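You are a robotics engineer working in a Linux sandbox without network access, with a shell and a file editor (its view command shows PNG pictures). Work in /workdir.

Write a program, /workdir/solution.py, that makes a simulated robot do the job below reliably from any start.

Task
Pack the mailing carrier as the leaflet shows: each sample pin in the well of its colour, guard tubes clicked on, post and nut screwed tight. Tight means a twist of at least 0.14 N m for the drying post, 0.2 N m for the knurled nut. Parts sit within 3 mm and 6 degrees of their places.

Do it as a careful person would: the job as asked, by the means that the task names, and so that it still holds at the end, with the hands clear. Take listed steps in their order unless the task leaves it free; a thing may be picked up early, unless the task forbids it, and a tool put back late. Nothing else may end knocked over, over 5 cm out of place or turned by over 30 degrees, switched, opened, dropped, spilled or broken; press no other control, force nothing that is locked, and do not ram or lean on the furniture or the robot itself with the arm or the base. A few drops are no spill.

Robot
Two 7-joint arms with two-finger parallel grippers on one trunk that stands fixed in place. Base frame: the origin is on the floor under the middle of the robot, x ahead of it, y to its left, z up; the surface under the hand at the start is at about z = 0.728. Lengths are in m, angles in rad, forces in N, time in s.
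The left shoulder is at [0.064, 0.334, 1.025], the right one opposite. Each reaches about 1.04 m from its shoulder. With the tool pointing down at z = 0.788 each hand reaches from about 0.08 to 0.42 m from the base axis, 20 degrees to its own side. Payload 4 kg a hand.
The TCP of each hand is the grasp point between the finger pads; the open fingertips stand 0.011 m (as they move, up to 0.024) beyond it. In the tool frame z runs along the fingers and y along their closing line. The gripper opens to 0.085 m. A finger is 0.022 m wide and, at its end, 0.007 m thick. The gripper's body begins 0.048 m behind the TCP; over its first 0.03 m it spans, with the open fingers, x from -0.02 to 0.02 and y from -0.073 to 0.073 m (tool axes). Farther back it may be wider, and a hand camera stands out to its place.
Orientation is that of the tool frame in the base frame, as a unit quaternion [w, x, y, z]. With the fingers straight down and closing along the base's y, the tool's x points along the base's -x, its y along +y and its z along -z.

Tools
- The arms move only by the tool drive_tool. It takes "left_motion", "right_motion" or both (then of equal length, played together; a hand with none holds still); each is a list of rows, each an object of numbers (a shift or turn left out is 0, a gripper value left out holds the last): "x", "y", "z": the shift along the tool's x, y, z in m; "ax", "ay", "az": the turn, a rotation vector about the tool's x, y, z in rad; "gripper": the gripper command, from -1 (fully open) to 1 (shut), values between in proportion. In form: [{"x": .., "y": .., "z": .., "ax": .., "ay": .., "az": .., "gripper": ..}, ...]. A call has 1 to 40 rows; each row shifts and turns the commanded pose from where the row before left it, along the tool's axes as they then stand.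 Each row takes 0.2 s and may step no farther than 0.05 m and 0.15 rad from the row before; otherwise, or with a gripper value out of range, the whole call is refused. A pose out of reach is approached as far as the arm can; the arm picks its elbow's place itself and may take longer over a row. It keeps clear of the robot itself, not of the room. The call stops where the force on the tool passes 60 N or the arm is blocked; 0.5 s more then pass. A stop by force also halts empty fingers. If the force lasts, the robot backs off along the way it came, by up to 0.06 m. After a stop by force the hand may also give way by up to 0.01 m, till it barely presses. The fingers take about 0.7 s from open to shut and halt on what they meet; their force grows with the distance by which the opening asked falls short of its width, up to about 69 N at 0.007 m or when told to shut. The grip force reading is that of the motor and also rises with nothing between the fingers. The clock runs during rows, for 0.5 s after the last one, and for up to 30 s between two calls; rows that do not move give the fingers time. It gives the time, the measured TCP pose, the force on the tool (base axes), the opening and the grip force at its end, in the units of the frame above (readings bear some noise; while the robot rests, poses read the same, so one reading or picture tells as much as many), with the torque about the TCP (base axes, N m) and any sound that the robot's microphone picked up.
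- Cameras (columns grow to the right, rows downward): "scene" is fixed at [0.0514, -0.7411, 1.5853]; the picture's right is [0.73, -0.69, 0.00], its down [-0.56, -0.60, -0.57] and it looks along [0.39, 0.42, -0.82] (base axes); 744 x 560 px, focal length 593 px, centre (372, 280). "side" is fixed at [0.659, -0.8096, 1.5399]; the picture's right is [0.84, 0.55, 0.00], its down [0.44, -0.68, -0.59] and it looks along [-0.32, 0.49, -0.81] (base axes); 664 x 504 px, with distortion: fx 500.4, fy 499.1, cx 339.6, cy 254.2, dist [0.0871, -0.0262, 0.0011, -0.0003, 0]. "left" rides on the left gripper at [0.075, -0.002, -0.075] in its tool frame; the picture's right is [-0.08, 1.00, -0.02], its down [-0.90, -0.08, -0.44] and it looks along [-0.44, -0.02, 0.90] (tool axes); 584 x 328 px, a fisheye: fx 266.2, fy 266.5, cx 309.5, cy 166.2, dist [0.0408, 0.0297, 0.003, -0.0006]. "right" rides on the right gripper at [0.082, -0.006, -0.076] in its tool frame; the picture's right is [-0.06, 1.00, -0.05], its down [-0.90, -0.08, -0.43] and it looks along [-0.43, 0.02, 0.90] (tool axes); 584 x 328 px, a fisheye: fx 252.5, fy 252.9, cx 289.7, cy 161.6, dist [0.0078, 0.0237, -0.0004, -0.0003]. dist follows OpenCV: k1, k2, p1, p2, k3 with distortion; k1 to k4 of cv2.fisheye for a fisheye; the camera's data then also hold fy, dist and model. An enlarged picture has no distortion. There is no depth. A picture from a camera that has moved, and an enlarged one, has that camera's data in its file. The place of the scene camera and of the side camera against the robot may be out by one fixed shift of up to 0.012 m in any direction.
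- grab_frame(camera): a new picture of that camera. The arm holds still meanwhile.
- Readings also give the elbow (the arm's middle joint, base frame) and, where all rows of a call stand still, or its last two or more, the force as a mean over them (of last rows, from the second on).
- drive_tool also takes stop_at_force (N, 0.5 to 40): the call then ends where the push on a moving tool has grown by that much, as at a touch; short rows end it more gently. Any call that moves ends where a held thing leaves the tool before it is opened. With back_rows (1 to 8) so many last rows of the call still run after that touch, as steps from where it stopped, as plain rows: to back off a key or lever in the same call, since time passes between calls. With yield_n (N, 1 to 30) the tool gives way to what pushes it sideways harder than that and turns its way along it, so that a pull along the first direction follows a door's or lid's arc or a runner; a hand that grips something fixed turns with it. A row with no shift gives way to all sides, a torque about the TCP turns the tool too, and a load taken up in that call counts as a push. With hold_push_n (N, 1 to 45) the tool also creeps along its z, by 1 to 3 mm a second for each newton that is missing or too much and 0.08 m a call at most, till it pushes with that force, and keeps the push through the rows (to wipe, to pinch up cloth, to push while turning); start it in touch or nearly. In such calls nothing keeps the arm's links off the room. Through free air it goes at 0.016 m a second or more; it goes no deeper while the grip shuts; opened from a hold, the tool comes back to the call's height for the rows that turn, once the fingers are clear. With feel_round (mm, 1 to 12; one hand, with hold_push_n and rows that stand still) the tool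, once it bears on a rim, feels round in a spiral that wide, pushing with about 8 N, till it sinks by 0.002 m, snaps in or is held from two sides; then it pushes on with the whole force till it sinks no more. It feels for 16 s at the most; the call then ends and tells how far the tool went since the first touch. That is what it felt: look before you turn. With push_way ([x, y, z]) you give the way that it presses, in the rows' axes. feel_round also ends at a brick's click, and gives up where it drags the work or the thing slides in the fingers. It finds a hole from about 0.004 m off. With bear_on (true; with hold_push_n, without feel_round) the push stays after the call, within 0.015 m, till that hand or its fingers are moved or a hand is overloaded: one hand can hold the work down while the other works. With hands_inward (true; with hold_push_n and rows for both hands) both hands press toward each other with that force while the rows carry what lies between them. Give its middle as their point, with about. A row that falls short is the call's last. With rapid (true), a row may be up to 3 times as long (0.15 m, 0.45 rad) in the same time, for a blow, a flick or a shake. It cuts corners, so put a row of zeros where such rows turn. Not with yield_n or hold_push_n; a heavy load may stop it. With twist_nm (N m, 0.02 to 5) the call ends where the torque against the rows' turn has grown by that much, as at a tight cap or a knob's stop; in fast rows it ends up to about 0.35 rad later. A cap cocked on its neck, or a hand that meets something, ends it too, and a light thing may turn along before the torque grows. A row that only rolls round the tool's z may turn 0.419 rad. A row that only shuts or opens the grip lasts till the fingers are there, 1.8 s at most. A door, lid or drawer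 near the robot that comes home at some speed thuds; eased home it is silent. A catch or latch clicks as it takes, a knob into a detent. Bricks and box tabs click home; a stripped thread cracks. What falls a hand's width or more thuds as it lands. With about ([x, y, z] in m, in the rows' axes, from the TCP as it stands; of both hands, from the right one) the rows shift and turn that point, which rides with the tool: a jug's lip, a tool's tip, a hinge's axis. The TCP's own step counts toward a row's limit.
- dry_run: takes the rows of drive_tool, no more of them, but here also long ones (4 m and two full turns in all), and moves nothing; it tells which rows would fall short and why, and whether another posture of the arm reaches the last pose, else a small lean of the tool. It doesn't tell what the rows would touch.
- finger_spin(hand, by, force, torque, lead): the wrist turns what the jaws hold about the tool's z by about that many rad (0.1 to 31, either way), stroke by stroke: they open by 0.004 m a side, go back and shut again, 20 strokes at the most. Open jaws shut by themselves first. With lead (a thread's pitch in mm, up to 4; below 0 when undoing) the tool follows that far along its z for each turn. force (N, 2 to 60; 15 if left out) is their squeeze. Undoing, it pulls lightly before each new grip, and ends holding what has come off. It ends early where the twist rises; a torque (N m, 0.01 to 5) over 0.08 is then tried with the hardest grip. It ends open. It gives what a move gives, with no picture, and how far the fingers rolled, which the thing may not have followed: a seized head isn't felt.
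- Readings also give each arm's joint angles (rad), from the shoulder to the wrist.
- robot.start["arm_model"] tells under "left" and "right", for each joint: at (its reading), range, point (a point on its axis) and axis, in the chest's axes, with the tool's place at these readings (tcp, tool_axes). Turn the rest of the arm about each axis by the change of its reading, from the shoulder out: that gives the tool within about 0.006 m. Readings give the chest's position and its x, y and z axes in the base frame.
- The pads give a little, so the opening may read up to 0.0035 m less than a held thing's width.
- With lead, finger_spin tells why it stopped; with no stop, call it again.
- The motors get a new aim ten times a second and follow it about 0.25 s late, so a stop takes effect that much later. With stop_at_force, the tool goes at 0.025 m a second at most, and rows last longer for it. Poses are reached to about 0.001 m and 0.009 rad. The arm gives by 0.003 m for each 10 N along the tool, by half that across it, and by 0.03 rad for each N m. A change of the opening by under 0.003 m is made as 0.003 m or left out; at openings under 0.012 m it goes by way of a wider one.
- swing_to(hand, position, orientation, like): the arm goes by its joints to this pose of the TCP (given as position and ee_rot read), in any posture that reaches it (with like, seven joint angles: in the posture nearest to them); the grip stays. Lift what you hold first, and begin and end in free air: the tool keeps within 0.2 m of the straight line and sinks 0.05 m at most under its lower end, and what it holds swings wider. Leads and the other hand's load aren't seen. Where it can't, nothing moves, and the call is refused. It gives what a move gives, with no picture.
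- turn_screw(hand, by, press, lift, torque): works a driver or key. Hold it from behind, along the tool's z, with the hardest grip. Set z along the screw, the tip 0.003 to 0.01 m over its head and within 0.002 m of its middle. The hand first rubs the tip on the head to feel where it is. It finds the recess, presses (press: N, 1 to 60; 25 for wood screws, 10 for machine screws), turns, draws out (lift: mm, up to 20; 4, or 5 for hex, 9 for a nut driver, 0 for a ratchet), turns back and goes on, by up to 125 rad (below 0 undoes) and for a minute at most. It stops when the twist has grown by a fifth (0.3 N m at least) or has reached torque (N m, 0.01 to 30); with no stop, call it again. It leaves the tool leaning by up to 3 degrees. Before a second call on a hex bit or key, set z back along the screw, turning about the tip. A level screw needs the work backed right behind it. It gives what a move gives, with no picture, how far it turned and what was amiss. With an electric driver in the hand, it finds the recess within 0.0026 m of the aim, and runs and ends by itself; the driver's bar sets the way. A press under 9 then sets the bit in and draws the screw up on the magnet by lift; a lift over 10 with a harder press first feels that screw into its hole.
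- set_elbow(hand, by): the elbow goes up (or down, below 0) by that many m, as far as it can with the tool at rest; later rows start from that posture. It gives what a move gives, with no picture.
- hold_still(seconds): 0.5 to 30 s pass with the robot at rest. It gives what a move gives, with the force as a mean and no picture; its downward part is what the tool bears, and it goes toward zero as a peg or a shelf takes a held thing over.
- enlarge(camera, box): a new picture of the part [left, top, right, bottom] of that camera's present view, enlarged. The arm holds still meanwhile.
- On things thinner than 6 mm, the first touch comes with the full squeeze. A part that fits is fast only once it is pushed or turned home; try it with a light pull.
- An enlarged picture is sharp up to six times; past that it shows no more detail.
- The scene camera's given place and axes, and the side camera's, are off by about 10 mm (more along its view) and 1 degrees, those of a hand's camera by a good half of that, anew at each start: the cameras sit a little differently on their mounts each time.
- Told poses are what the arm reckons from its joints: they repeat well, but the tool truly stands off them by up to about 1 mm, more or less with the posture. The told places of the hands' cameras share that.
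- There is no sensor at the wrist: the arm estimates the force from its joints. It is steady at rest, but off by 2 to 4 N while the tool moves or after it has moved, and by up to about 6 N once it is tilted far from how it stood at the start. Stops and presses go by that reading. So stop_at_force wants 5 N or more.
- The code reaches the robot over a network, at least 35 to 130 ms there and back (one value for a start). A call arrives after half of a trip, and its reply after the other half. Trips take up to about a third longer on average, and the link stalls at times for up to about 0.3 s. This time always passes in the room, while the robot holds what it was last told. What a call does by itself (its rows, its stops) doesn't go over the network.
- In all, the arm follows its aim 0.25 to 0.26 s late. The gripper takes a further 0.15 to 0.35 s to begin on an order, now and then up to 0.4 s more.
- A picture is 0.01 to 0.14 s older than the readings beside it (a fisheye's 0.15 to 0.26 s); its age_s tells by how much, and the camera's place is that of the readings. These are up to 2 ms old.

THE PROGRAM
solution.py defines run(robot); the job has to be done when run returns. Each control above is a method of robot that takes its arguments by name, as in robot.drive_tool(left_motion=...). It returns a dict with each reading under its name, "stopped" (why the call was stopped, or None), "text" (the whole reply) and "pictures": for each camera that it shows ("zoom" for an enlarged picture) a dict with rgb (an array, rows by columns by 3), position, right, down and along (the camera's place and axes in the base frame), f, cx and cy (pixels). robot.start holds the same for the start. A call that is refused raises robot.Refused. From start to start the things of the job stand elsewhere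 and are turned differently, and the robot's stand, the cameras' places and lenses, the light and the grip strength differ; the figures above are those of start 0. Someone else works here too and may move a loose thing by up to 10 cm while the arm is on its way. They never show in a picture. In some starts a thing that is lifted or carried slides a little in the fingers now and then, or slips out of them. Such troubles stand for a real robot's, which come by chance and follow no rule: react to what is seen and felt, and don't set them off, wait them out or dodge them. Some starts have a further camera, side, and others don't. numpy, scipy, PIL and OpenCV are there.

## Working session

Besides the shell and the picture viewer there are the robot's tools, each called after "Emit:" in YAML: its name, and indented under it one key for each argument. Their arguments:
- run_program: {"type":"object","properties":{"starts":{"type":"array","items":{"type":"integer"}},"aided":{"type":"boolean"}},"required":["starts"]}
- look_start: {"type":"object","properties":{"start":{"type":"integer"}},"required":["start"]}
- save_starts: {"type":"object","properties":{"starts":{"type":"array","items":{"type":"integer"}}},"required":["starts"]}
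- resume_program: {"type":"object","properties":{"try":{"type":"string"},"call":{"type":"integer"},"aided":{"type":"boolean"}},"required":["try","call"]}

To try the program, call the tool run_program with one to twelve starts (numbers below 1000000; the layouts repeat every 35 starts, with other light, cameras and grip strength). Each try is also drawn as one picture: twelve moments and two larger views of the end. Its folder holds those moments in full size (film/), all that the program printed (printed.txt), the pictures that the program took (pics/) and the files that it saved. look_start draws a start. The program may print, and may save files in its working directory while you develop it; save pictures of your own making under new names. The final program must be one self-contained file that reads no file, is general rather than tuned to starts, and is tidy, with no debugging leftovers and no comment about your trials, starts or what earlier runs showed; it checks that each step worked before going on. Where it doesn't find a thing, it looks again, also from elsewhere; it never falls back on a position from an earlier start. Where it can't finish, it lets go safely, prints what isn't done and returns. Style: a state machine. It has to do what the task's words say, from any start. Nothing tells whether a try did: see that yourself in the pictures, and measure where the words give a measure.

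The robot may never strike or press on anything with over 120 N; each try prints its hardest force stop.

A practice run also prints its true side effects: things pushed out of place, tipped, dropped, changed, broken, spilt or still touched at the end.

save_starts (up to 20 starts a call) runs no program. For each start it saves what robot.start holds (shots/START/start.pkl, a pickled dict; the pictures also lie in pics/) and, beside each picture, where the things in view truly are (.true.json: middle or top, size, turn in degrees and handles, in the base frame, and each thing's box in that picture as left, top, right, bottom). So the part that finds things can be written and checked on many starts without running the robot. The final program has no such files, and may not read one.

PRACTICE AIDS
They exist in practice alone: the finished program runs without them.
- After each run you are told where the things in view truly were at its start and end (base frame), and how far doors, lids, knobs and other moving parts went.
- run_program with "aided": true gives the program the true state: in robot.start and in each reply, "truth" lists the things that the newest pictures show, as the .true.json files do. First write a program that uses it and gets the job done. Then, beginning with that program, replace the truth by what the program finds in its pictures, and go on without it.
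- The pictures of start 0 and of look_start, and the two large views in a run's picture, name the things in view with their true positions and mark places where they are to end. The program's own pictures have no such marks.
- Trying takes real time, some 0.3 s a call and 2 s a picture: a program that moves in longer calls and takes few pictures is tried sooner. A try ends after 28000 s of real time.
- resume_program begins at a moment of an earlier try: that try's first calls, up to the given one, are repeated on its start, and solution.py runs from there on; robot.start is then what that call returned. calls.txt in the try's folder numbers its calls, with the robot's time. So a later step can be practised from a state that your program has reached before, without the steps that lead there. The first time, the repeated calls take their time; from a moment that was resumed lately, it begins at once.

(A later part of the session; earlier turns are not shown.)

```bash
cd /workdir && cat src/70_calib.py src/75_survey.py
```

```text
# ---------------------------------------------------------------------------------------------
# Calibration on the base
# ---------------------------------------------------------------------------------------------

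def telling_views(arm, point, poses, count):
    """Picks the poses that together tell most about the camera's mount and the kit's size."""
    def information(pose):
        camera = pose @ arm.mount
        sight = point - camera.p
        slopes = np.hstack([camera.R * 5 * MM, np.cross(camera.R.T, sight).T * 0.003,
                            np.eye(3) * 0.02, sight[:, None] * 0.02]) / (0.3 * MM)
        return slopes.T @ slopes

    left, known, chosen = {pose: information(pose) for pose in poses}, np.eye(10), []
    while left and len(chosen) < count:
        chosen.append(max(left, key=lambda pose: np.linalg.slogdet(known + left[pose])[1]))
        known = known + left.pop(chosen[-1])
    return sorted(chosen, key=lambda pose: arm.chain.posture(pose)[6], reverse=bool(arm.joints[6] > 0))


def solve_mounts(sightings, guess):
    """Finds the corrections of both cameras, the base's pose and the factor on the kit's size.

    sightings holds, for each arm, pairs of the told camera pose and the base's pose seen from it.
    """
    def unpack(x):
        corrections = [Pose(row[:3], turn(row[3:])) for row in x[:12].reshape(2, 6)]
        yaw = azimuth_of(guess.R[:, 0]) + x[15]
        return corrections, Pose(guess.p + x[12:15], turn(UP * yaw)), 1 + x[16]

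    def misses(x):
        corrections, base, factor = unpack(x)
        rows = [x[:12] / np.tile(np.repeat([6 * MM, 0.01], 3), 2), x[17:] / (0.4 * MM)]
        for pairs, correction, offset in zip(sightings, corrections, (x[17:], -x[17:])):
            for told, seen in pairs:
                found = told @ correction @ Pose(seen.p * factor, seen.R)
                rows += [(found.p - base.p - offset) / (0.25 * MM), turn_vector(found.R @ base.R.T) / 0.0015]
        return np.concatenate(rows)

    return unpack(least_squares(misses, np.zeros(20), loss="soft_l1", f_scale=2.0, x_scale=1e-3).x)


# ---------------------------------------------------------------------------------------------
# Keeping track of the loose parts
# ---------------------------------------------------------------------------------------------

class Survey:
    """Looks for the loose parts and maps the table round them."""

    HEIGHT, PITCH, TILE = 0.43, 0.23, 0.085

    def __init__(self, cell, shapes, hues, steps):
        self.cell, self.shapes, self.hues, self.steps = cell, shapes, hues, steps
        self.edges, self.eyes = np.empty((2, 0, 3))
        self.sheet, self.along = np.empty((0, 3)), np.array([0.0, 1.0, 0.0])
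        self.mapped = []
        self.fallen = set()

    def needed(self, kind, well):
        return sum(step.takes(kind, well) for step in self.steps)

    def missing(self):
        return [step for step in self.steps if self.needed(step.kind, step.well)
                > sum(step.takes(part.kind, part.well) for part in self.cell.parts)]

    def examine(self, arm, pictures, kind, guess):
        """Returns the support for a part of that kind at about guess, and the part; or None."""
        shape = self.shapes[kind]
        fit = fit_resting(pictures, kind, shape, guess)
        if fit is None:
            return None
        hue, saturation = tint(pictures[-1], shape, fit.pose, shape.skin)
        own_hue, least_saturation = COLOURS.get(kind, (None, 0.0))
        if not saturation >= least_saturation or (own_hue is not None and hue_gap(hue, own_hue) > 20):
            return None
        well = int(hue_gap(hue, self.hues[arm]).argmin()) if kind == "pin" else None
        return fit.support, Part(kind, shape, fit.pose, well)

    def guesses(self, picture, kind, centre, half):
        turns = [LYING if kind == "tube" else STANDING]
        if kind in self.fallen:
            turns = [STANDING, LYING]
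        level = UP * (self.cell.table + (0.012 if kind == "post" else 0.004))
        sheet = cKDTree(self.sheet)
        for choice in turns:
            for _, guess in likely_poses(picture, self.shapes[kind], choice, flat(centre) + level, half)[:25]:
                sight = np.linspace(guess.outward(self.shapes[kind].middle), picture.camera.p, 80)
                on_leaflet = sheet.query(sight)[0].min() < 8 * MM
                if not on_leaflet and not self.cell.carrier.envelops(sight, 0.0).any():
                    yield guess

    def scan(self, arm, centre, half):
        """Looks at the square round centre and notes the parts that show there."""
        picture = arm.look(flat(centre) + UP * (self.cell.table + 0.02), 1.25 * half + 0.015)
        if picture is None:
            return
        finds = [self.examine(arm, [picture], kind, guess) for kind in {step.kind for step in self.steps}
                 for guess in self.guesses(picture, kind, centre, half)]
        seen = []
        for _, part in sorted(filter(None, finds), key=lambda find: -find[0]):
            sight = part.middle + unit(picture.camera.p - part.middle) * np.arange(-0.12, 0.12, 0.003)[:, None]
            if not any(other.envelops(sight, -1 * MM).any() for other in seen if other.kind != "cover"):
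                seen.append(self.note(part, seen))

    def note(self, part, seen=()):
        """Enters a part. Where there are more of its sort than needed, the nearest was moved here."""
        alike = [other for other in self.cell.parts if (other.kind, other.well) == (part.kind, part.well)]
        held = [arm.load for arm in self.cell.arms]
        nearest = min((other for other in alike if other not in held and other not in seen),
                      key=lambda other: length(other.middle - part.middle), default=None)
        full = len(alike) >= self.needed(part.kind, part.well)
        if nearest and (full or length(nearest.middle - part.middle) < 0.016):
            nearest.pose, part = part.pose, nearest
        elif not full:
            self.cell.parts.append(part)
        self.redraw()
        return part

    def redraw(self):
        """Makes the map of the clutter: all edges that are no part's, and the whole leaflet."""
        for part in (self.cell.carrier, *self.cell.parts):
            levels = np.linspace(part.skin[:, 2].min(), part.skin[:, 2].max(), 9)[:, None, None]
            sights = on_level(self.eyes, self.edges, levels)
            foreign = ~part.envelops(sights, 5 * MM).any(axis=0)
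            self.edges, self.eyes = self.edges[foreign], self.eyes[foreign]
        self.cell.clutter = np.vstack([self.edges[self.edges[:, 2] > self.cell.table + 4 * MM], self.sheet])

    def map_from(self, arm, centre, half):
        """Takes two small steps aside, and adds to the map what the three views show."""
        pictures, home = [arm.look(centre, half)], arm.aim
        for side in (-30 * DEG, 30 * DEG):
            arm.move(home.shifted(0.07 * heading(azimuth_of(arm.chain.shoulder - home.p) + side)))
            pictures.append(arm.look(centre, half))
        if all(pictures):
            points = relief(pictures, centre, half)
            self.edges = np.vstack([self.edges, points])
            self.eyes = np.vstack([self.eyes, np.broadcast_to(pictures[0].camera.p, points.shape)])
            self.redraw()
            self.sheet, self.along = leaflet_sheet(self.edges, self.cell.table) or (self.sheet, self.along)
            self.redraw()

    def stations(self, centre, shift):
        """Places in front of the leaflet to look down on, nearest to centre first."""
        ahead = np.cross(self.along, UP) * np.sign(self.along[1])
        base = flat(self.cell.carrier.pose.p) + UP * self.cell.table
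        places = [base + self.PITCH * ((across + shift) * self.along + (row + shift) * ahead)
                  for across in range(-2, 3) for row in (0, -1, -2)]
        return sorted((place for place in places if place[0] > 0.12),
                      key=lambda place: np.hypot((place - centre) @ self.along, 1.5 * (place - centre) @ ahead))

    def unmapped(self, point):
        return all(length(flat(point - place)) > 0.17 for place in self.mapped)

    def visit(self, place):
        place = flat(place) + UP * self.cell.table
        arm = self.cell.look_down(place, self.HEIGHT)
        if arm:
            for corner in heading(around(4) + 45 * DEG):
                self.scan(arm, place + corner * self.TILE * np.sqrt(2), self.TILE + 0.01)
        if self.unmapped(place):
            self.mapped.append(place)
            if arm:
                self.map_from(arm, place, 0.24)
```

```bash
cd /workdir && cat src/80_plan.py; cat hooks.py exp.py build.sh
```

```text
# ---------------------------------------------------------------------------------------------
# The steps of the job, and how to take hold of a part for one
# ---------------------------------------------------------------------------------------------

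@dataclass(frozen=True)
class Handling:
    """How a kind of part is handled. Lengths are in mm, heights from the part's foot."""
    width: float
    lowest_pad: float
    pinch_lying: float
    squeeze: float
    entry: float
    tilt_at_seat: float


HANDLING = {
    "pin": Handling(width=22.5, lowest_pad=11.5, pinch_lying=15, squeeze=4, entry=10, tilt_at_seat=21),
    "tube": Handling(width=22.4, lowest_pad=13, pinch_lying=20, squeeze=5, entry=8, tilt_at_seat=21),
    "post": Handling(width=24.3, lowest_pad=55, pinch_lying=55, squeeze=5, entry=13, tilt_at_seat=1),
    "cover": Handling(width=35, lowest_pad=78.5, pinch_lying=85, squeeze=7, entry=60, tilt_at_seat=41),
    "washer": Handling(width=26, lowest_pad=1.5, pinch_lying=4, squeeze=3, entry=22, tilt_at_seat=11),
    "nut": Handling(width=28, lowest_pad=4, pinch_lying=8, squeeze=5, entry=14, tilt_at_seat=1),
}
COLOURS = {"pin": (None, 0.17), "washer": (10, 0.35), "nut": (45, 0.3)}
LEAST_TWIST = {"post": 0.14, "nut": 0.2}
STANDING_UP_TILT = 70
DETOUR = 10.0


@dataclass(eq=False)
class Step:
    """A part of that kind goes onto the carrier, with its foot at seat."""
    kind: str
    seat: np.ndarray
    well: int | None = None

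    def takes(self, kind, well):
        return (self.kind, self.well) == (kind, well)


def leaflet_steps(scale):
    wells = WELL_CIRCLE * heading(around(6))
    seats = ([("pin", well + UP * WELL_FLOOR, number) for number, well in enumerate(wells)]
             + [("tube", well + UP * 39.4, None) for well in wells]
             + [(kind, UP * height, None) for kind, height in
                (("post", WELL_FLOOR), ("cover", 14.7), ("washer", 107.3), ("nut", 115.65))])
    return [Step(kind, seat * scale * MM, well) for kind, seat, well in seats]


@dataclass
class Grip:
    """A way to take a part: the tool's pose, the part's width between the jaws and their opening."""
    tool: Pose
    width: float
    opening: float = 0.0
    arm: Arm | None = None
    cost: float = np.inf


@dataclass
class Plan:
    """Take part with grip and bring the tool to goal: at the seat of step or, with none, on the table."""
    part: Part
    grip: Grip
    goal: Pose
    step: Step | None
    cost: float


def cheapest(choices):
    return min((choice for choice in choices if choice and choice.cost < np.inf),
               key=lambda choice: choice.cost, default=None)


class Planner:
    """Chooses arm, grip and goal. A part may have to be laid more handily, or stood up, on its way."""

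    def __init__(self, cell, scale):
        self.cell, self.mm = cell, scale * MM
        self.free_places = []

    def grips(self, part):
        """All ways to take the part, as lists of those that hold it alike."""
        rule, axis = HANDLING[part.kind], part.pose.axis
        width = rule.width * self.mm

        def grip(R, point, bite, width):
            return Grip(Pose(point + R[:, 2] * (bite - fingertip(width)), R), width)

        if abs(axis[2]) > 0.7:
            upward, lowest = axis * np.sign(axis[2]), rule.lowest_pad * self.mm
            foot = part.middle - upward * part.shape.height / 2
            for tilt in np.radians([0, 10, -10, 20, -20, 30, 40] if axis[2] > 0 else [-35, 45]):
                point = foot + upward * (lowest + 4 * MM * np.cos(tilt) + 11 * MM * abs(np.sin(tilt)))
                yield [grip(turn_onto(UP, upward) @ tool_turn(azimuth, tilt), point, 4 * MM, width)
                       for azimuth in around(24)]
            return
        pinch = part.pose.outward(UP * rule.pinch_lying * self.mm)
        ways = [(0, tilt, 0, pinch, width) for tilt in (0, 15, -22, -29, 30, -35, 45, 55)]
        ways += [(0, tilt, roll, pinch, width) for tilt in (0, 20) for roll in (-18, 18)]
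        if part.kind == "tube":
            ways += [(90, tilt, 0, part.middle, part.shape.height) for tilt in (0, -15, 15, 30, 45)]
        for (*angles, point, span), half_turn in itertools.product(ways, (0, np.pi)):
            aside, tilt, roll = np.radians(angles)
            R = turn(axis * roll) @ tool_turn(azimuth_of(axis) + aside + half_turn, tilt)
            corner = 11 * MM * abs(R[2, 0]) + (span / 2 + 9 * MM) * abs(R[2, 1])
            room = point[2] - part.skin[:, 2].min() - 1.2 * MM
            yield [grip(R, point, min((corner - room) / R[2, 2], 6 * MM), span)]

    def pose_cost(self, arm, tool, opening, obstacles, lift):
        """How awkward and how tight it is to bring the tool down by lift to that pose."""
        strain = arm.chain.strain(tool, tool.shifted(UP * lift))
        if strain == np.inf:
            return strain
        boxes = arm.boxes(opening)
        gaps, heights = self.cell.gaps(tool, boxes, obstacles)
        for height in np.arange(0.025, lift + 0.02, 0.03) if gaps.min() > 0 else ():
            gaps = np.minimum(gaps, self.cell.gaps(tool.shifted(UP * height), boxes, obstacles)[0])
        fingers, rest = gaps[:4].min() / MM, min(gaps[4:].min(), heights[4:].min()) / MM
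        if fingers < 0.4 or rest < 3:
            return np.inf
        return strain + 3 / fingers + 8 / rest + 0.03 * abs(arm.chain.posture(tool)[6])

    def usable_grips(self, part, arms, most_tilt):
        """The best grip of each arm for each way to hold the part that leans no more from its axis."""
        obstacles = self.cell.obstacles(part)
        for grips, arm in itertools.product(self.grips(part), arms):
            if angle_between(grips[0].tool.axis, -part.pose.axis) < most_tilt * DEG:
                effort = 2 * angle_between(grips[0].tool.axis, -UP) + length(arm.tool.p - self.cell.carrier.middle)
                for slack, extra in ((12 * MM, 0.0), (6 * MM, 1.5)):
                    best = cheapest(replace(grip, arm=arm, opening=grip.width + slack, cost=effort + extra
                                            + self.pose_cost(arm, grip.tool, grip.width + slack, obstacles, HOVER))
                                    for grip in grips)
                    if best:
                        yield best
                        break

    def deliver(self, part, grip, targets, step=None):
        """The best plan to bring the part in that grip to one of the targets: (pose, cost) pairs."""
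        obstacles, held = self.cell.obstacles(part), part.pose.inverse() @ grip.tool
        lift = self.clear_height(step) if step else HOVER
        return cheapest(Plan(part, grip, pose @ held, step, grip.cost + cost
                             + self.pose_cost(grip.arm, pose @ held, grip.opening, obstacles, lift))
                        for pose, cost in targets)

    def transfer(self, part, arms, most_tilt, targets, step=None):
        best = None
        for grip in sorted(self.usable_grips(part, arms, most_tilt), key=lambda grip: grip.cost):
            if targets and (best is None or grip.cost + min(cost for _, cost in targets) + 0.6 < best.cost):
                best = cheapest([best, self.deliver(part, grip, targets, step)])
        return best

    def clear_height(self, step):
        """How high over its seat a part is clear of all that is on the carrier."""
        return self.cell.carrier.shape.height - step.seat[2] + 0.012

    def rest_places(self, part):
        """The best few of the places where parts have stood that are free now."""
        others = cKDTree(flat(self.cell.obstacles(part)))
        rooms = [others.query(flat(place))[0] - part.shape.radius for place in self.free_places]
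        ranked = sorted(zip(rooms, self.free_places), key=lambda pair: length(
            pair[1] - self.cell.carrier.pose.p + [0.12, 0, 0]) - 4 * min(pair[0], 0.04))
        return [place for room, place in ranked if room > 0.008][:5]

    @staticmethod
    def upright_at(part, foot, cost):
        upright = turn_onto(part.pose.axis, UP) @ part.pose.R
        return [(Pose(foot, turn(UP * yaw) @ upright), cost) for yaw in around(18)]

    def seat_targets(self, part, step):
        return self.upright_at(part, self.cell.carrier.pose.outward(step.seat), 0.0)

    def standing_targets(self, part):
        """Upright poses on free places from which one arm can take the part straight to the carrier."""
        def serves(arm, *points):
            return arm.chain.strain(*(Pose(p + UP * 0.14, tool_turn(azimuth_of(p - arm.chain.shoulder), 0.0))
                                      for p in points)) < np.inf

        return [target for rank, place in enumerate(self.rest_places(part))
                if any(serves(arm, place, self.cell.carrier.pose.p) for arm in self.cell.arms)
                and not (part.upright and length(place - part.pose.p) < 0.03)
                for target in self.upright_at(part, place, DETOUR + 0.25 * rank)]

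    def lying_targets(self, part):
        """Lying poses on free places from which the part can be stood up."""
        start, targets = part.pose, []
        for place, axis in itertools.product(self.rest_places(part), heading(around(10))):
            level = unit(flat(start.axis) + 1e-6)
            R = turn(UP * (azimuth_of(axis) - azimuth_of(level))) @ turn_onto(start.axis, level) @ start.R
            part.pose = part.shape.resting(R, place)
            onward = cheapest(self.usable_grips(part, self.cell.arms, STANDING_UP_TILT))
            if onward:
                targets.append((part.pose, 2 * DETOUR + onward.cost))
        part.pose = start
        return targets

    def plan(self, part, step, arms):
        return (self.transfer(part, arms, HANDLING[part.kind].tilt_at_seat, self.seat_targets(part, step), step)
                or self.transfer(part, arms, STANDING_UP_TILT, self.standing_targets(part))
                or (None if part.upright else self.transfer(part, arms, 180, self.lying_targets(part))))




# ---- dev hooks ----
import pickle, time, traceback
np.set_printoptions(precision=4, suppress=True, linewidth=200)
PICS = []
_look = Arm.look
def _logged_look(self, point, radius):
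    pic = _look(self, point, radius)
    if pic is not None:
        d = {k: v for k, v in pic.data.items() if k != 'rgb'}
        PICS.append(dict(n=self.robot.last_zoom, side=self.side, data=d, cam=(pic.camera.p, pic.camera.R), tool=(pic.tool.p, pic.tool.R), opening=float(self.opening), point=point, radius=radius,
                         by=[f.name for f in traceback.extract_stack()[-5:-1]]))
        pic.n = self.robot.last_zoom
    return pic
Arm.look = _logged_look
class Spy:
    def __init__(s, robot):
        s._r = robot; s.start = robot.start; s.Refused = robot.Refused; s.n = 0; s.t = 0; s.real = {}; s.log = open('spy.txt', 'w'); s.last_zoom = 0; s.truth = robot.start.get('truth')
    def __getattr__(s, name):
        def call(**kw):
            t = time.time(); s.n += 1
            try: r = getattr(s._r, name)(**kw)
            except s.Refused as e:
                print(s.n, name, 'REFUSED', e, file=s.log, flush=True); raise
            s.real[name] = s.real.get(name, 0) + time.time() - t; s.t = r.get('time', s.t)
            if r.get('truth'): s.truth = r['truth']
            if r['pictures']: s.last_zoom += 1
            h = kw.get('hand') or kw.get('camera') or ('left' if 'left_motion' in kw else 'right')
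            by = [f.name for f in traceback.extract_stack()[-7:-2] if f.name not in ('drive', 'move', '_logged_look', 'wrapper', 'run', 'main', 'settle', 'go', '<module>', '_run_code')][-3:]
            args = {k: (len(v) if k.endswith('motion') else v) for k, v in kw.items() if k not in ('hand', 'camera', 'like', 'orientation')}
            if h + '_position' in r:
                extra = [l for l in r['text'].split('\n') if not l.startswith(('left_', 'right_', 'chest', 'time', 'truth')) and 'joints allow' not in l]
                info = f"p {r[h+'_position']} F {r[h+'_force']} M {r[h+'_moment']} w {r[h+'_opening']} {r[h+'_finger_force']} q {np.round(r[h+'_joint angles'],1).tolist()} {extra or ''}"
            else: info = f'pic {s.last_zoom}'
            print(s.n, s.t, '/'.join(by), name, h[0], args, info, file=s.log, flush=True)
            return r
        return call
def finish_dev(robot, t0, extra=None):
    pickle.dump((PICS, extra), open('pics.pkl', 'wb'))
    print('real', round(time.time() - t0), {k: round(v) for k, v in robot.real.items()}, 'cpu', round(time.process_time()))

SPY = None
def DEBUG(*a):
    print('   #', *[np.round(x, 2) if isinstance(x, (float, np.ndarray, np.floating)) else x for x in a], file=SPY.log, flush=True)
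FITS = []
_fit_pose = fit_pose
def fit_pose(pictures, shape, guess, play, axes=np.eye(3), **kw):
    f = _fit_pose(pictures, shape, guess, play, axes, **kw)
    st = [x.name for x in traceback.extract_stack()]
    if 'scan' not in st and 'spot_carrier' not in st and pictures[-1] is not None:
        by = [n for n in st if hasattr(Packer, n)][-1]
        d = (f.pose.outward(shape.middle) - guess.outward(shape.middle)) @ axes / MM
        DEBUG('fit', by, 'pic', pictures[-1].n, 'sup', f.support, 'shown', f.shown, 'moved', d, 'deg', angle_between(f.pose.axis, guess.axis) / DEG)
        FITS.append(dict(n=pictures[-1].n, by=by, lathes=[(l.outside, l.bore, l.at) for l in shape.lathes], pose=(f.pose.p, f.pose.R), guess=(guess.p, guess.R), support=f.support))
    return f
_plan = Planner.plan
def _logged_plan(self, part, *a):
    t = time.process_time(); p = _plan(self, part, *a)
    DEBUG('plan', part.kind, part.well, part.middle * 1e3, part.pose.axis, p and (p.grip.arm.side, round(np.arcsin(p.grip.tool.R[2,0]) / DEG), round(p.grip.opening * 1e3), round(p.grip.cost, 1), round(p.cost, 1), bool(p.step), np.round(p.goal.p, 3).tolist()), 'cpu', time.process_time() - t)
    return p
Planner.plan = _logged_plan
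def run(robot):
    global SPY
    t0 = time.time(); SPY = Spy(robot); P = Packer(SPY)
    try: main(P)
    except Exception: traceback.print_exc()
    c = P.cell
    print('left', [s.kind for s in P.steps])
    finish_dev(SPY, t0, P.survey and dict(scale=P.planner.mm / MM, base=(c.carrier.pose.p, c.carrier.pose.R), table=c.table, fits=FITS, edges=P.survey.edges, sheet=P.survey.sheet,
        hues=list(P.survey.hues.values()), parts=[(p.kind, p.well, p.pose.p, p.pose.R) for p in c.parts], free=P.planner.free_places))
def main(P): P.run()
_choose = Packer.choose
def choose(self):
    if not hasattr(self, 'cut'):
        self.cut = True
        DEBUG('stock', [(p.kind, p.well, np.round(p.middle * 1e3).tolist()) for p in self.cell.parts], self.survey.hues.values())
        self.steps[:] = [s for i, s in enumerate(self.steps) if i in (0, 1, 6, 7) or i > 11]
        self.cell.clutter = np.vstack([self.cell.clutter])
        for p in self.cell.parts:
            if p.kind == 'pin' and p.well > 1: p.kind = 'other'
    return _choose(self)
Packer.choose = choose
#!/bin/bash
# build.sh final | dev | exp
cd /workdir
case $1 in final) cat src/*.py;; dev) cat src/*.py hooks.py;; exp) cat src/*.py hooks.py exp.py;; esac > solution.py
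python3 -c "import solution" && (python3 -m pyflakes solution.py 2>/dev/null | head)
```

```bash
cd /workdir && cat src/90_machine.py
```

```text
# ---------------------------------------------------------------------------------------------
# The state machine
# ---------------------------------------------------------------------------------------------

class Packer:
    """Each state is a method that does its piece, checks it and returns the next state."""

    def __init__(self, robot):
        self.cell = Cell(robot)
        self.steps = leaflet_steps(1.0)
        self.survey = self.planner = self.plan = None
        self.last_seen = None
        self.setbacks = 0

    def run(self):
        state = self.find_base
        while state:
            try:
                state = state()
            except Setback as setback:
                print(f"{state.__name__}: {setback}")
                self.setbacks += 1
                state = self.recover if self.setbacks < 5 else None

    @property
    def arm(self):
        return self.plan.grip.arm

    def find_base(self):
        cell = self.cell
        between = flat(np.mean([arm.chain.shoulder for arm in cell.arms], axis=0)) + [0.52, 0, cell.table]
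        for offset in ((0, 0, 0), (0, -0.24, 0), (0, 0.24, 0), (-0.2, 0.12, 0), (-0.2, -0.12, 0), (0.12, 0, 0)):
            arm = cell.look_down(between + offset, 0.45)
            picture = arm and arm.look(between + offset, 0.23)
            pose = picture and spot_carrier(picture, SHAPES["base"], between + offset, 0.18,
                                            np.arange(-0.05, 0.06, 0.01))
            if pose:
                cell.carrier = Part("base", SHAPES["base"], pose)
                cell.clutter = cell.unknown_ground()
                return self.calibrate
        raise Setback("the carrier base was not found")

    def calibrate(self):
        cell = self.cell
        shape, guess, middle = cell.carrier.shape, cell.carrier.pose, cell.carrier.middle
        sightings, hues = {arm: [] for arm in cell.arms}, {arm: [] for arm in cell.arms}
        for arm in sorted(cell.arms, key=lambda arm: length(arm.tool.p - middle)):
            poses = cell.viewpoints(arm, middle, (-25, -5, 15, 35), (0.23, 0.3, 0.4), (-0.3, 0.3))
            for pose in telling_views(arm, middle, poses, 7):
                cell.travel(arm, pose)
                picture = arm.look(middle, 0.085)
                found = picture and spot_carrier(picture, shape, guess.p, 0.04, np.arange(-0.03, 0.035, 0.01))
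                if found:
                    sixths = np.round(azimuth_of((found.R.T @ guess.R)[:, 0]) / (60 * DEG))
                    found = found @ Pose(np.zeros(3), turn(UP * sixths * 60 * DEG))
                    sightings[arm].append((camera_pose(picture.data), picture.camera.inverse() @ found))
                    hues[arm].append(well_hues(picture, shape, found))
            if len(sightings[arm]) < 4:
                raise Setback("the base could not be measured from enough sides")
        corrections, pose, scale = solve_mounts(list(sightings.values()), guess)
        for arm, correction in zip(cell.arms, corrections):
            arm.correction = correction
        shapes = {kind: shape.scaled(scale) for kind, shape in SHAPES.items()}
        cell.carrier, cell.table = Part("base", shapes["base"], pose), pose.p[2]
        self.steps = leaflet_steps(scale)
        self.planner = Planner(cell, scale)
        self.survey = Survey(cell, shapes, {arm: middle_hue(seen) for arm, seen in hues.items()}, self.steps)
        return self.take_stock

    def take_stock(self):
        cell, survey = self.cell, self.survey
        behind = cell.carrier.pose.p + [0.1, 0, 0]
        arm = cell.look_down(behind, 0.55)
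        if arm:
            survey.map_from(arm, behind, 0.33)
        for place in survey.stations(cell.carrier.pose.p - [0.08, 0, 0], 0.0):
            survey.visit(place)
            if not survey.missing():
                break
        return self.choose

    def due(self):
        return [step for step in self.steps if step.kind == self.steps[0].kind]

    def choose(self):
        if not self.steps:
            return self.finish
        cell = self.cell
        parts = [part for part in cell.parts if part.kind == self.steps[0].kind]
        parts.sort(key=lambda part: (not part.upright, length(part.middle - cell.carrier.middle)))
        plans = []
        for part in parts:
            if self.survey.unmapped(part.middle):
                self.survey.visit(part.middle)
                return self.choose
            plans += filter(None, [self.plan_for(part, cell.arms)])
            if plans and plans[-1].cost < (0.5 if part.upright else 1.5) * DETOUR:
                break
        if not plans:
            return self.search
        self.plan = min(plans, key=lambda plan: plan.cost)
        return self.approach

    def plan_for(self, part, arms):
        steps = [step for step in self.due() if step.takes(part.kind, part.well)]
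        farthest = max(steps, key=lambda step: self.cell.carrier.pose.outward(step.seat)[0])
        return self.planner.plan(part, farthest, arms)

    def search(self):
        kind = self.steps[0].kind
        self.survey.fallen.add(kind)
        known = [part for part in self.cell.parts if part.kind == kind]
        if known and not any(step.kind == kind for step in self.survey.missing()):
            self.survey.visit(known[0].middle)
            raise Setback(f"there is no way to take the {kind}")
        centre = self.cell.carrier.pose.p if self.last_seen is None else self.last_seen
        for place in [centre, *self.survey.stations(centre, 0.0), *self.survey.stations(centre, 0.5)]:
            self.survey.visit(place)
            if sum(part.kind == kind for part in self.cell.parts) > len(known):
                return self.choose
        raise Setback(f"no {kind} was found")

    def lose(self, part):
        self.last_seen = part.middle
        if part in self.cell.parts:
            self.cell.parts.remove(part)

    def approach(self):
        arm, part, grip = self.arm, self.plan.part, self.plan.grip
        self.cell.travel(arm, grip.tool.shifted(UP * HOVER), grip.opening)
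        picture = arm.look(part.middle, part.shape.reach + 0.012)
        found = picture and self.survey.examine(arm, [picture], part.kind, part.pose)
        if not found or not self.survey.needed(part.kind, found[1].well):
            self.lose(part)
            raise Setback(f"the {part.kind} is not where it was")
        part.pose, part.well = found[1].pose, found[1].well
        plan = self.plan_for(part, [arm])
        if plan is None:
            raise Setback(f"the {part.kind} cannot be taken as planned")
        self.plan, self.first_look = plan, picture
        return self.take

    def take(self):
        arm, part, grip = self.arm, self.plan.part, self.plan.grip
        self.cell.travel(arm, grip.tool.shifted(UP * HOVER), grip.opening)
        arm.move(grip.tool.shifted(UP * 0.03), step=0.015)
        picture = arm.look(part.middle, part.shape.reach + 0.008)
        fit = picture and fit_resting([picture], part.kind, part.shape, part.pose)
        if not fit or length(fit.pose.p - part.pose.p) > 4 * MM:
            raise Setback(f"the {part.kind} has shifted")
        shift = fit.pose.outward(part.shape.middle) - part.middle
        part.pose = fit.pose
        goal = grip.tool.shifted(shift)
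        arm.move(goal.shifted(UP * 0.025), goal, step=0.005, stop_at_force=7)
        if length(arm.tool.p - goal.p) > 3 * MM:
            raise Setback("the fingers met something")
        arm.grip(grip.width - HANDLING[part.kind].squeeze * MM)
        if abs(arm.opening - grip.width + 1 * MM) > 2.5 * MM:
            raise Setback(f"the {part.kind} is not between the fingers")
        foot = part.skin[:, 2].min()
        if abs(foot - self.cell.table) < 3 * MM and all(length(flat(part.middle - p)) > 0.02 for p in self.planner.free_places):
            self.planner.free_places.append(flat(part.middle) + UP * foot)
        arm.load, arm.in_hand = part, arm.tool.inverse() @ part.pose
        return self.carry

    def measure_load(self):
        arm, part = self.arm, self.arm.load
        part.pose = arm.tool @ arm.in_hand
        picture = arm.look(part.middle, part.shape.reach + 0.008)
        fit = fit_pose([picture], part.shape, picture.tool @ arm.in_hand,
                       [4 * MM, 1 * MM, 4 * MM, 0.01, 0.2, 0.01], picture.tool.R)
        if fit.support < 0.45:
            raise Setback(f"the {part.kind} does not show in the fingers")
        arm.in_hand, part.pose = picture.tool.inverse() @ fit.pose, fit.pose

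    def measure_carrier(self):
        arm, carrier = self.arm, self.cell.carrier
        picture = arm.look(carrier.middle, carrier.shape.reach)
        screens = [(arm.load.shape, arm.load.pose)] if arm.load and arm.load.kind != "cover" else []
        fit = fit_pose([picture], carrier.shape, carrier.pose, [5 * MM, 5 * MM, 2 * MM, 1e-5, 1e-5, 0.1],
                       screens=screens)
        if fit.support < 0.35:
            raise Setback("the carrier is not where it was")
        carrier.pose = fit.pose

    def carry(self):
        arm, step = self.arm, self.plan.step
        if not arm.rise(0.04, step=0.012):
            raise Setback(arm.reply["stopped"])
        self.measure_load()
        self.cell.travel(arm, self.plan.goal.shifted(UP * (self.planner.clear_height(step) if step else 0.03)))
        return self.insert if step else self.set_down

    def tool_for(self, foot):
        """The tool pose at which the held part stands upright on foot."""
        held = self.arm.tool @ self.arm.in_hand
        return self.arm.tool.turned(turn_onto(held.axis, UP), held.p).shifted(foot - held.p)

    def let_go(self):
        arm = self.arm
        arm.load.pose = arm.tool @ arm.in_hand
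        arm.grip(self.plan.grip.opening)
        arm.load = None

    def set_down(self):
        arm, part = self.arm, self.plan.part
        planned = self.plan.goal @ arm.in_hand
        place = min(self.planner.free_places, key=lambda place: length(place - planned.p))
        self.measure_load()
        goal = self.tool_for(place) if planned.axis[2] > 0.7 else arm.tool.shifted(
            UP * (place[2] - part.skin[:, 2].min()))
        arm.move(goal.shifted(UP * 0.005), step=0.008)
        arm.move(goal.shifted(-UP * 0.5 * MM), step=0.0015, stop_at_force=6)
        self.let_go()
        arm.rise(0.05, step=0.012)
        return self.choose

    def insert(self):
        arm, step, part = self.arm, self.plan.step, self.plan.part
        entry = HANDLING[part.kind].entry * self.planner.mm
        for height in (entry + 0.008, entry + 0.002):
            self.measure_load()
            self.measure_carrier()
            goal = self.tool_for(self.cell.carrier.pose.outward(step.seat))
            arm.move(goal.shifted(UP * (arm.aim.p - goal.p)[2]), goal.shifted(UP * height), step=0.008)
        arm.move(goal.shifted(-UP * 1 * MM), step=0.002 if entry < 0.03 else 0.004, stop_at_force=7)
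        self.measure_load()
        self.measure_carrier()
        DEBUG('inserted', part.kind, (self.cell.carrier.pose.inward(part.pose.p) - step.seat) / MM)
        return {"tube": self.click, "post": self.screw, "nut": self.screw}.get(part.kind, self.check)

    def click(self):
        arm, step, part = self.arm, self.plan.step, self.plan.part
        for push in (12, 25, 40):
            arm.drive([{}] * 6, hold_push_n=push, push_way=(-arm.tool.R[2]).tolist())
            heard = "click" in arm.reply["text"]
            self.measure_load()
            self.measure_carrier()
            DEBUG('pushed', push, (self.cell.carrier.pose.inward(part.pose.p) - step.seat) / MM)
            if heard:
                break
        return self.check

    def screw(self):
        arm, step, part = self.arm, self.plan.step, self.plan.part
        for _ in range(4):
            arm.note(arm.command("finger_spin", hand=arm.side, by=25.0, force=15, lead=1.25, torque=0.06))
            self.measure_carrier()
            DEBUG('spun', azimuth_of(self.cell.carrier.pose.R[:, 0]) / DEG)
            if arm.reply["stopped"]:
                break
        arm.move(arm.aim @ Pose(np.zeros(3), turn(-UP * 0.6)))
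        arm.grip(0.0)
        arm.drive([{}] * 5, hold_push_n=20)
        for _ in range(14):
            arm.drive([{"az": 0.03}] * 3 + [{}] * 2, hold_push_n=20)
            if arm.moment[2] > 2.2 * LEAST_TWIST[part.kind]:
                break
        arm.grip(self.plan.grip.opening)
        self.measure_carrier()
        DEBUG('tightened', azimuth_of(self.cell.carrier.pose.R[:, 0]) / DEG)
        arm.in_hand = arm.tool.inverse() @ Pose(self.cell.carrier.pose.outward(step.seat), np.eye(3))
        return self.check

    def check(self):
        arm, step, part, carrier = self.arm, self.plan.step, self.plan.part, self.cell.carrier
        self.let_go()
        arm.rise(0.05, step=0.012)
        self.measure_carrier()
        seat = Pose(carrier.pose.outward(step.seat), np.eye(3))
        picture = arm.look(seat.outward(part.shape.middle), part.shape.reach + 0.008)
        fit = fit_pose([picture], part.shape, seat, [0.3 * MM, 0.3 * MM, 4 * MM, 0.03, 0.03, 0.01],
                       screens=[(carrier.shape, carrier.pose)])
        DEBUG('checked', part.kind, (fit.pose.p - seat.p) / MM, angle_between(fit.pose.axis, UP) / DEG, fit.support)
        if fit.support < 0.45 or length(fit.pose.p - seat.p) > 2 * MM:
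            raise Setback(f"the {part.kind} is not on its seat")
        carrier.shape = carrier.shape.joined(part.shape, step.seat)
        self.cell.parts.remove(part)
        self.steps.remove(step)
        self.setbacks = 0
        return self.choose

    def recover(self):
        if self.survey is None:
            return self.find_base
        if self.plan and self.arm.load:
            return None
        if self.plan:
            self.arm.rise(0.04)
        return self.choose

    def finish(self):
        for arm in self.cell.arms:
            self.cell.park(arm)


def run(robot):
    Packer(robot).run()
```

```bash
cd /workdir && cat log.py; grep -n "tube" runs/008_start11/spy.txt | head -5; cat runs/008_start11/printed.txt | cut -c1-200; grep -c . runs/008_start11/spy.txt; tail -2 runs/008_start11/spy.txt | cut -c1-150
```

```text
import sys,re
# log.py run first last [all]
run,a,b=sys.argv[1],int(sys.argv[2]),int(sys.argv[3]); full=len(sys.argv)>4; n=0
for l in open(f'/workdir/runs/{run}/spy.txt'):
    if l[0].isdigit(): n=int(l.split()[0])
    if a<=n<=b:
        if not full and (' enlarge ' in l or ' hold_still ' in l and not l.rstrip().endswith("']")): continue
        l=re.sub(r"\{'(left|right)_motion': (\d+)",r"{\2",l).replace('drive_tool ','').replace(', ',' ').replace("'",'').replace('np.float64','').replace('np.float32','')
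        l=re.sub(r'(\d\.\d{4})\d+',r'\1',l); l=re.sub(r' +',' ',l); l=re.sub(r'(?<=[ \[-])0\.(?=\d)','.',l)
        if not full: l=re.sub(r' q \[[^\]]*\]','',l)
        print(l.rstrip()[:420])
117:   # stock [('pin', 4, [733.0, 48.0, 755.0]), ('pin', 1, [683.0, 107.0, 755.0]), ('post', None, [542.0, 170.0, 805.0]), ('washer', None, [573.0, -149.0, 739.0]), ('tube', None, [520.0, -156.0, 744.0]), ('pin', 0, [486.0, -32.0, 755.0]), ('pin', 3, [431.0, -90.0, 757.0]), ('tube', None, [480.0, -108.0, 745.0]), ('nut', None, [640.0, -182.0, 750.0]), ('pin', 5, [413.0, 163.0, 757.0]), ('pin', 2, [381.0, -75.0, 756.0]), ('tube', None, [482.0, -220.0, 745.0]), ('cover', None, [851.0, -172.0, 782.0]), ('tube', None, [699.0, -250.0, 754.0]), ('tube', None, [605.0, -314.0, 743.0]), ('tube', None, [610.0, -356.0, 745.0])] dict_values([array([-138.5823,   17.9732,  -72.1852,    0.0328,   38.3795,  112.8095], dtype=float32), array([-139.1182,   18.6668,  -86.2823,   -2.8721,   41.2897,  122.5566], dtype=float32)])
212:   # plan tube None [ 479.95 -108.03  744.69] [-0.91  0.42 -0.08] ('right', -35, 34, np.float64(2.9), np.float64(15.2), False, [0.48, -0.019, 0.762]) cpu 0.11
213:   # plan tube None [ 520.22 -156.08  744.23] [-0.46 -0.88 -0.1 ] ('right', 55, 34, np.float64(3.6), np.float64(14.5), False, [0.48, -0.022, 0.768]) cpu 0.1
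223:   # plan tube None [ 521.31 -156.3   741.76] [-0.48 -0.87 -0.11] ('right', 55, 34, np.float64(4.1), np.float64(15.0), False, [0.474, -0.029, 0.768]) cpu 0.13
236:   # plan tube None [ 479.95 -108.03  744.69] [-0.91  0.42 -0.08] ('right', -35, 34, np.float64(3.0), np.float64(15.3), False, [0.48, -0.019, 0.762]) cpu 0.11
take: the fingers met something
take: the tube has shifted
approach: the tube is not where it was
take: the tube has shifted
take: the tube has shifted
take: the tube has shifted
take: the tube has shifted
take: the tube has shifted
left ['tube', 'post', 'cover', 'washer', 'nut']
real 449 {'drive_tool': 219, 'hold_still': 61, 'enlarge': 89, 'swing_to': 26} cpu 58
433
316 439.6 take/look hold_still r {'seconds': 0.5} p [0.4699, -0.1016, 0.7909] F [0.2, -2.4, 1.2] M [0.22, 0.0, 0.17] w 0.0344 0.0 q [0.6, 0.7, -0.3, 2
317 439.6 take/look enlarge r {'box': [239, 87, 349, 198]} pic 104
```

```bash
cd /workdir && python3 log.py 008_start11 175 262 | cut -c1-300
```

```text
 # fit measure_carrier pic 67 sup .82 shown .83 moved [.07 .01 .26] deg .0
 # fit check pic 68 sup .95 shown 1.0 moved [.41 .23 .03] deg .2
 # checked pin [.48 .25 .03] .2 .95
 # plan tube None [ 479.95 -108.03 744.69] [-.91 .42 -.08] (right -35 34 (2.9) (15.2) False [.48 -.019 .762]) cpu .11
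 # plan tube None [ 520.22 -156.08 744.23] [-.46 -.88 -.1 ] (right 55 34 (3.6) (14.5) False [.48 -.022 .768]) cpu .1
177 243.1 approach/travel r {12} p [.5111 -.1735 .8259] F [-.5 -1.3 2.3] M [-.05 .09 .04] w .0347 .1
178 245.0 travel/rise r {6} p [.5123 -.1739 .9949] F [-.2 -1.9 .1] M [.09 -.01 .13] w .0347 .1
179 252.6 approach/travel/swing swing_to r {position: [.5110 -.1735 .9941]} p [.5118 -.1726 .9934] F [-2.2 -1.2 1.2] M [-.03 -.03 -.06] w .0347 .0
180 255.1 approach/travel r {6} p [.5116 -.1737 .8257] F [-1.4 -1.6 1.7] M [.0 -.02 -.01] w .0347 .1
 # fit approach pic 69 sup .63 shown 1.0 moved [ 1.1 -.23 -2.46] deg 1.25
 # fit approach pic 69 sup .6 shown 1.0 moved [-.18 1.04 -4.62] deg 1.94
 # fit approach pic 69 sup .44 shown 1.0 moved [ .58 .28 -1.9 ] deg 1.99
 # plan tube None [ 521.31 -156.3 741.76] [-.48 -.87 -.11] (right 55 34 (4.1) (15.0) False [.474 -.029 .768]) cpu .13
183 261.9 take/travel r {18} p [.512 -.1737 .8221] F [-.5 -.8 2.3] M [-.11 .04 .05] w .0347 .0
184 263.6 travel/rise r {6} p [.5111 -.1733 .994] F [-1.4 -2.2 .5] M [.13 -.15 .0] w .0347 .0
185 269.0 take/travel/swing swing_to r {position: [.5119 -.1734 .9941]} p [.512 -.1737 .9932] F [-1.7 -1.1 1.2] M [-.01 -.03 -.12] w .0347 .1
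186 270.9 take/travel r {6} p [.5122 -.1729 .8225] F [-1.8 -1.5 2.8] M [-.16 .13 -.05] w .0347 .0
187 272.0 take r {3} p [.5128 -.1732 .7827] F [-.3 -.9 2.4] M [-.16 .11 .02] w .0347 .1
 # fit take pic 70 sup .56 shown 1.0 moved [-.24 -.08 -.86] deg 3.83
 # fit take pic 70 sup .44 shown 1.0 moved [ .73 -.56 -.87] deg 3.44
 # fit take pic 70 sup .43 shown 1.0 moved [-.81 .11 -.18] deg 3.59
190 275.1 take r {7 stop_at_force: 7} p [.5125 -.1728 .7557] F [-2.4 -2.4 8.1] M [.04 -.07 .06] w .0347 .1
191 276.1 recover/rise r {2} p [.5121 -.172 .7922] F [-.8 -.7 .6] M [.02 -.09 -.01] w .0347 .0
 # plan tube None [ 479.95 -108.03 744.69] [-.91 .42 -.08] (right -35 34 (3.0) (15.3) False [.48 -.019 .762]) cpu .11
 # plan tube None [ 521.55 -155.5 741.01] [-.48 -.86 -.17] (right 55 34 (4.5) (15.5) False [.474 -.029 .766]) cpu .1
 # plan tube None [ 481.74 -220.09 745.5 ] [-.88 -.46 -.09] (left -35 34 (2.6) (14.5) False [.482 -.018 .762]) cpu .1
192 280.6 approach/travel/park r {18} p [.3134 -.4478 1.0602] F [.6 .4 .9] M [.04 .02 -.02] w .0347 .0
193 281.4 park/rise r {1} p [.3134 -.4478 1.0603] F [.7 -.1 .9] M [.08 .06 -.01] w .0347 .2
194 284.8 travel/park/swing swing_to r {position: [.3137 -.4482 1.06]} p [.314 -.4486 1.0588] F [-.3 .0 .7] M [.06 -.07 -.08] w .0347 .2
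195 285.5 travel/park r {1} p [.314 -.4487 1.06] F [-.1 .1 .5] M [-.01 -.04 -.08] w .0347 .1
196 291.0 approach/travel l {24} p [.4686 -.2267 .8284] F [-.8 .0 1.1] M [.03 .04 -.03] w .0341 .0
 # fit approach pic 71 sup .94 shown 1.0 moved [-1.35 -2. -.36] deg 5.31
 # fit approach pic 71 sup .95 shown 1.0 moved [-2.25 -.22 -.41] deg 5.35
 # fit approach pic 71 sup .28 shown 1.0 moved [ .27 -.99 -.49] deg 2.44
 # plan tube None [ 480.42 -222.08 745.09] [-.89 -.45 .01] (left -35 34 (2.2) (13.5) False [.482 -.018 .764]) cpu .12
199 293.1 take/travel l {1} p [.4683 -.2274 .8312] F [-1.7 .3 .4] M [.1 -.13 -.13] w .0341 .0
200 294.2 take l {3} p [.4678 -.2287 .7911] F [.6 -1.4 1.0] M [.28 .07 .14] w .0341 .0
203 296.3 recover/rise l {2} p [.4674 -.2287 .8308] F [.0 -.3 .5] M [.12 .01 -.06] w .0341 .2
 # plan tube None [ 479.95 -108.03 744.69] [-.91 .42 -.08] (right -35 34 (3.4) (15.7) False [.48 -.019 .762]) cpu .12
 # plan tube None [ 521.55 -155.5 741.01] [-.48 -.86 -.17] (right 55 34 (4.6) (15.6) False [.474 -.029 .766]) cpu .1
 # plan tube None [ 480.42 -222.08 745.09] [-.89 -.45 .01] (left -35 34 (2.2) (13.5) False [.482 -.018 .764]) cpu .14
204 297.4 approach/travel l {1} p [.4671 -.2287 .8299] F [-.3 .6 .9] M [-.01 -.06 -.19] w .0341 .0
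207 299.5 recover/rise l {2} p [.4669 -.2282 .871] F [.1 -.5 1.4] M [.15 .1 -.09] w .0341 .1
 # plan tube None [ 479.95 -108.03 744.69] [-.91 .42 -.08] (right -35 34 (3.4) (15.7) False [.48 -.019 .762]) cpu .11
 # plan tube None [ 521.55 -155.5 741.01] [-.48 -.86 -.17] (right 55 34 (3.9) (14.9) False [.474 -.029 .766]) cpu .08
208 305.2 approach/travel/park l {25} p [.3129 .4486 1.0598] F [-.7 .9 -.1] M [.14 .0 .09] w .0341 .0
209 309.4 approach/travel r {18} p [.513 -.172 .821] F [-1.6 -1.3 1.1] M [-.08 -.02 -.06] w .0347 .1
210 311.1 travel/rise r {6} p [.5125 -.1724 .9936] F [-1.9 -.5 .3] M [.07 -.09 -.1] w .0347 .1
211 320.7 approach/travel/swing swing_to r {position: [.5124 -.1716 .9941]} p [.5128 -.1711 .9939] F [-1.2 -.7 .1] M [.06 -.18 -.11] w .0347 .1
212 322.5 approach/travel r {6} p [.5123 -.1717 .8209] F [-1.6 -.6 3.1] M [-.3 .05 -.25] w .0347 .1
 # fit approach pic 74 sup .7 shown 1.0 moved [-.58 -1.37 .91] deg 5.79
 # fit approach pic 74 sup .56 shown 1.0 moved [-1.72 -.18 1. ] deg 3.07
 # fit approach pic 74 sup .49 shown 1.0 moved [-.99 -.68 1.24] deg 3.27
 # plan tube None [ 520.97 -156.88 741.92] [-.48 -.88 -.07] (right 55 34 (3.3) (14.1) False [.476 -.025 .769]) cpu .12
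215 328.7 take/travel r {18} p [.5115 -.1746 .8239] F [-.7 -1.4 .8] M [.1 -.02 .04] w .0347 .0
216 330.4 travel/rise r {6} p [.5118 -.1746 .9952] F [-1.0 -1.5 .3] M [.07 -.06 -.05] w .0347 .0
217 334.3 take/travel/swing swing_to r {position: [.5113 -.1745 .9941]} p [.5113 -.1743 .9939] F [-1.8 -.4 -.3] M [.1 -.07 -.19] w .0347 .0
218 336.1 take/travel r {6} p [.5116 -.1742 .8225] F [-.6 -.3 2.5] M [-.2 .13 .02] w .0347 .2
219 337.2 take r {3} p [.5113 -.1755 .7845] F [-.8 -1.2 2.8] M [-.18 .13 .03] w .0347 .1
 # fit take pic 75 sup .89 shown 1.0 moved [-.51 -.7 2.95] deg 4.26
 # fit take pic 75 sup .46 shown 1.0 moved [ .29 -.91 1.73] deg 5.01
 # fit take pic 75 sup .43 shown 1.0 moved [-1.03 0. .57] deg 5.2
222 340.1 take r {6 stop_at_force: 7} p [.511 -.1756 .7564] F [-.6 -1.3 2.5] M [-.11 .03 .02] w .0347 .0
223 341.3 take/grip r {1} p [.511 -.1756 .7565] F [-.6 -1.2 2.6] M [-.11 .03 .01] w .0223 31.6
224 342.6 carry/rise r {4} p [.5106 -.1752 .7964] F [-1.4 -1.6 .7] M [.05 -.16 -.02] w .0223 31.4
 # fit measure_load pic 76 sup .73 shown .88 moved [-.42 .47 .26] deg .16
227 350.2 carry/travel r {29} p [.476 -.0249 .7986] F [1.1 -1.5 -.3] M [.08 -.01 .14] w .0223 31.5
 # fit measure_load pic 77 sup .83 shown .87 moved [ .16 -.01 -.17] deg .27
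230 352.5 set_down r {3} p [.4773 -.0262 .7745] F [.9 -.8 .5] M [.08 .13 .02] w .0223 31.2
231 353.8 set_down r {4 stop_at_force: 6} p [.4777 -.0261 .7706] F [.6 -1.4 3.1] M [.04 .05 -.02] w .0223 31.2
232 354.9 set_down/let_go/grip r {1} p [.4776 -.026 .7695] F [1.0 -.5 .2] M [.0 .08 .03] w .0344 .2
233 356.5 set_down/rise r {5} p [.4776 -.0252 .8197] F [.7 -.6 -1.1] M [.06 -.04 .05] w .0344 .0
 # plan tube None [487.13 -33.36 750.33] [-0. 0. 1.] (right 0 34 (0.6) (1.3) True [.649 -.004 .81]) cpu .71
234 362.6 approach/travel r {24} p [.487 -.0331 .8399] F [-.9 .4 -.5] M [-.13 -.13 -.05] w .0344 .0
235 364.5 travel/rise r {6} p [.4871 -.0336 .9943] F [-.5 .7 .9] M [.02 -.11 -.05] w .0344 .0
236 368.7 approach/travel/swing swing_to r {position: [.4870 -.0333 .9941]} p [.4867 -.0333 .9944] F [.0 -.6 -1.9] M [.11 -.02 -.06] w .0344 .1
237 370.4 approach/travel r {6} p [.4876 -.0331 .8411] F [.3 .5 1.1] M [-.04 .09 .02] w .0344 .1
 # fit approach pic 78 sup .91 shown 1.0 moved [-.19 -.05 .85] deg .26
 # fit approach pic 78 sup .91 shown 1.0 moved [-.21 -.06 .8 ] deg .0
 # plan tube None [486.93 -33.42 751.14] [-0. -0. 1.] (right 0 34 (0.6) (1.3) True [.649 -.004 .81]) cpu .4
240 372.7 take/travel r {1} p [.4864 -.0333 .8409] F [.8 -.5 .1] M [.13 .08 .04] w .0344 .1
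241 373.9 take r {3} p [.487 -.0331 .8014] F [1.4 -.1 1.1] M [.09 .23 -.09] w .0344 .1
 # fit take pic 79 sup .96 shown 1.0 moved [-.08 .01 -.35] deg .16
 # fit take pic 79 sup .96 shown 1.0 moved [-.08 -0. -.39] deg .0
244 377.0 take r {7 stop_at_force: 7} p [.4868 -.0334 .7699] F [1.3 .2 1.3] M [-.04 .24 .06] w .0344 .1
245 378.3 take/grip r {1} p [.4867 -.0335 .7699] F [1.2 .2 1.3] M [-.04 .24 .06] w .0223 31.5
246 379.7 carry/rise r {4} p [.4868 -.0336 .8099] F [1.0 .3 -.6] M [-.04 .22 -.1] w .0223 31.5
 # fit measure_load pic 80 sup .88 shown .88 moved [-.24 .18 -.01] deg .15
249 383.1 carry/travel r {8} p [.6492 -.0045 .8477] F [1.0 .0 .5] M [-.06 .18 -.01] w .0223 31.2
 # fit measure_load pic 81 sup .77 shown .98 moved [ .05 .05 -.05] deg .18
 # fit measure_carrier pic 82 sup .76 shown .65 moved [ .36 -.22 .05] deg .0
253 385.6 insert r {3} p [.6496 -.0043 .8255] F [.2 -.3 1.8] M [.06 .05 .05] w .0223 31.3
 # fit measure_load pic 83 sup .84 shown .88 moved [ 0. -.04 .04] deg .07
 # fit measure_carrier pic 84 sup .79 shown .58 moved [-.23 0. .03] deg .0
257 387.8 insert r {1} p [.6496 -.0044 .8203] F [1.5 -1.4 .6] M [.19 .13 -.04] w .0223 31.1
258 389.5 insert r {6 stop_at_force: 7} p [.65 -.0031 .8114] F [-.6 -1.1 6.4] M [.12 .17 .0] w .0223 31.2
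 # fit measure_load pic 85 sup .89 shown .88 moved [-.05 -.02 .05] deg .09
 # fit measure_carrier pic 86 sup .79 shown .48 moved [ .17 .06 -.18] deg .0
 # inserted tube [.81 .5 2.28]
262 392.6 click r {6 hold_push_n: 12 push_way: [-.0079 -.0010 .9999]} p [.6499 -.0031 .8112] F [-1.7 -1.9 12.6] M [.07 .18 .0] w .0223 31.2
```

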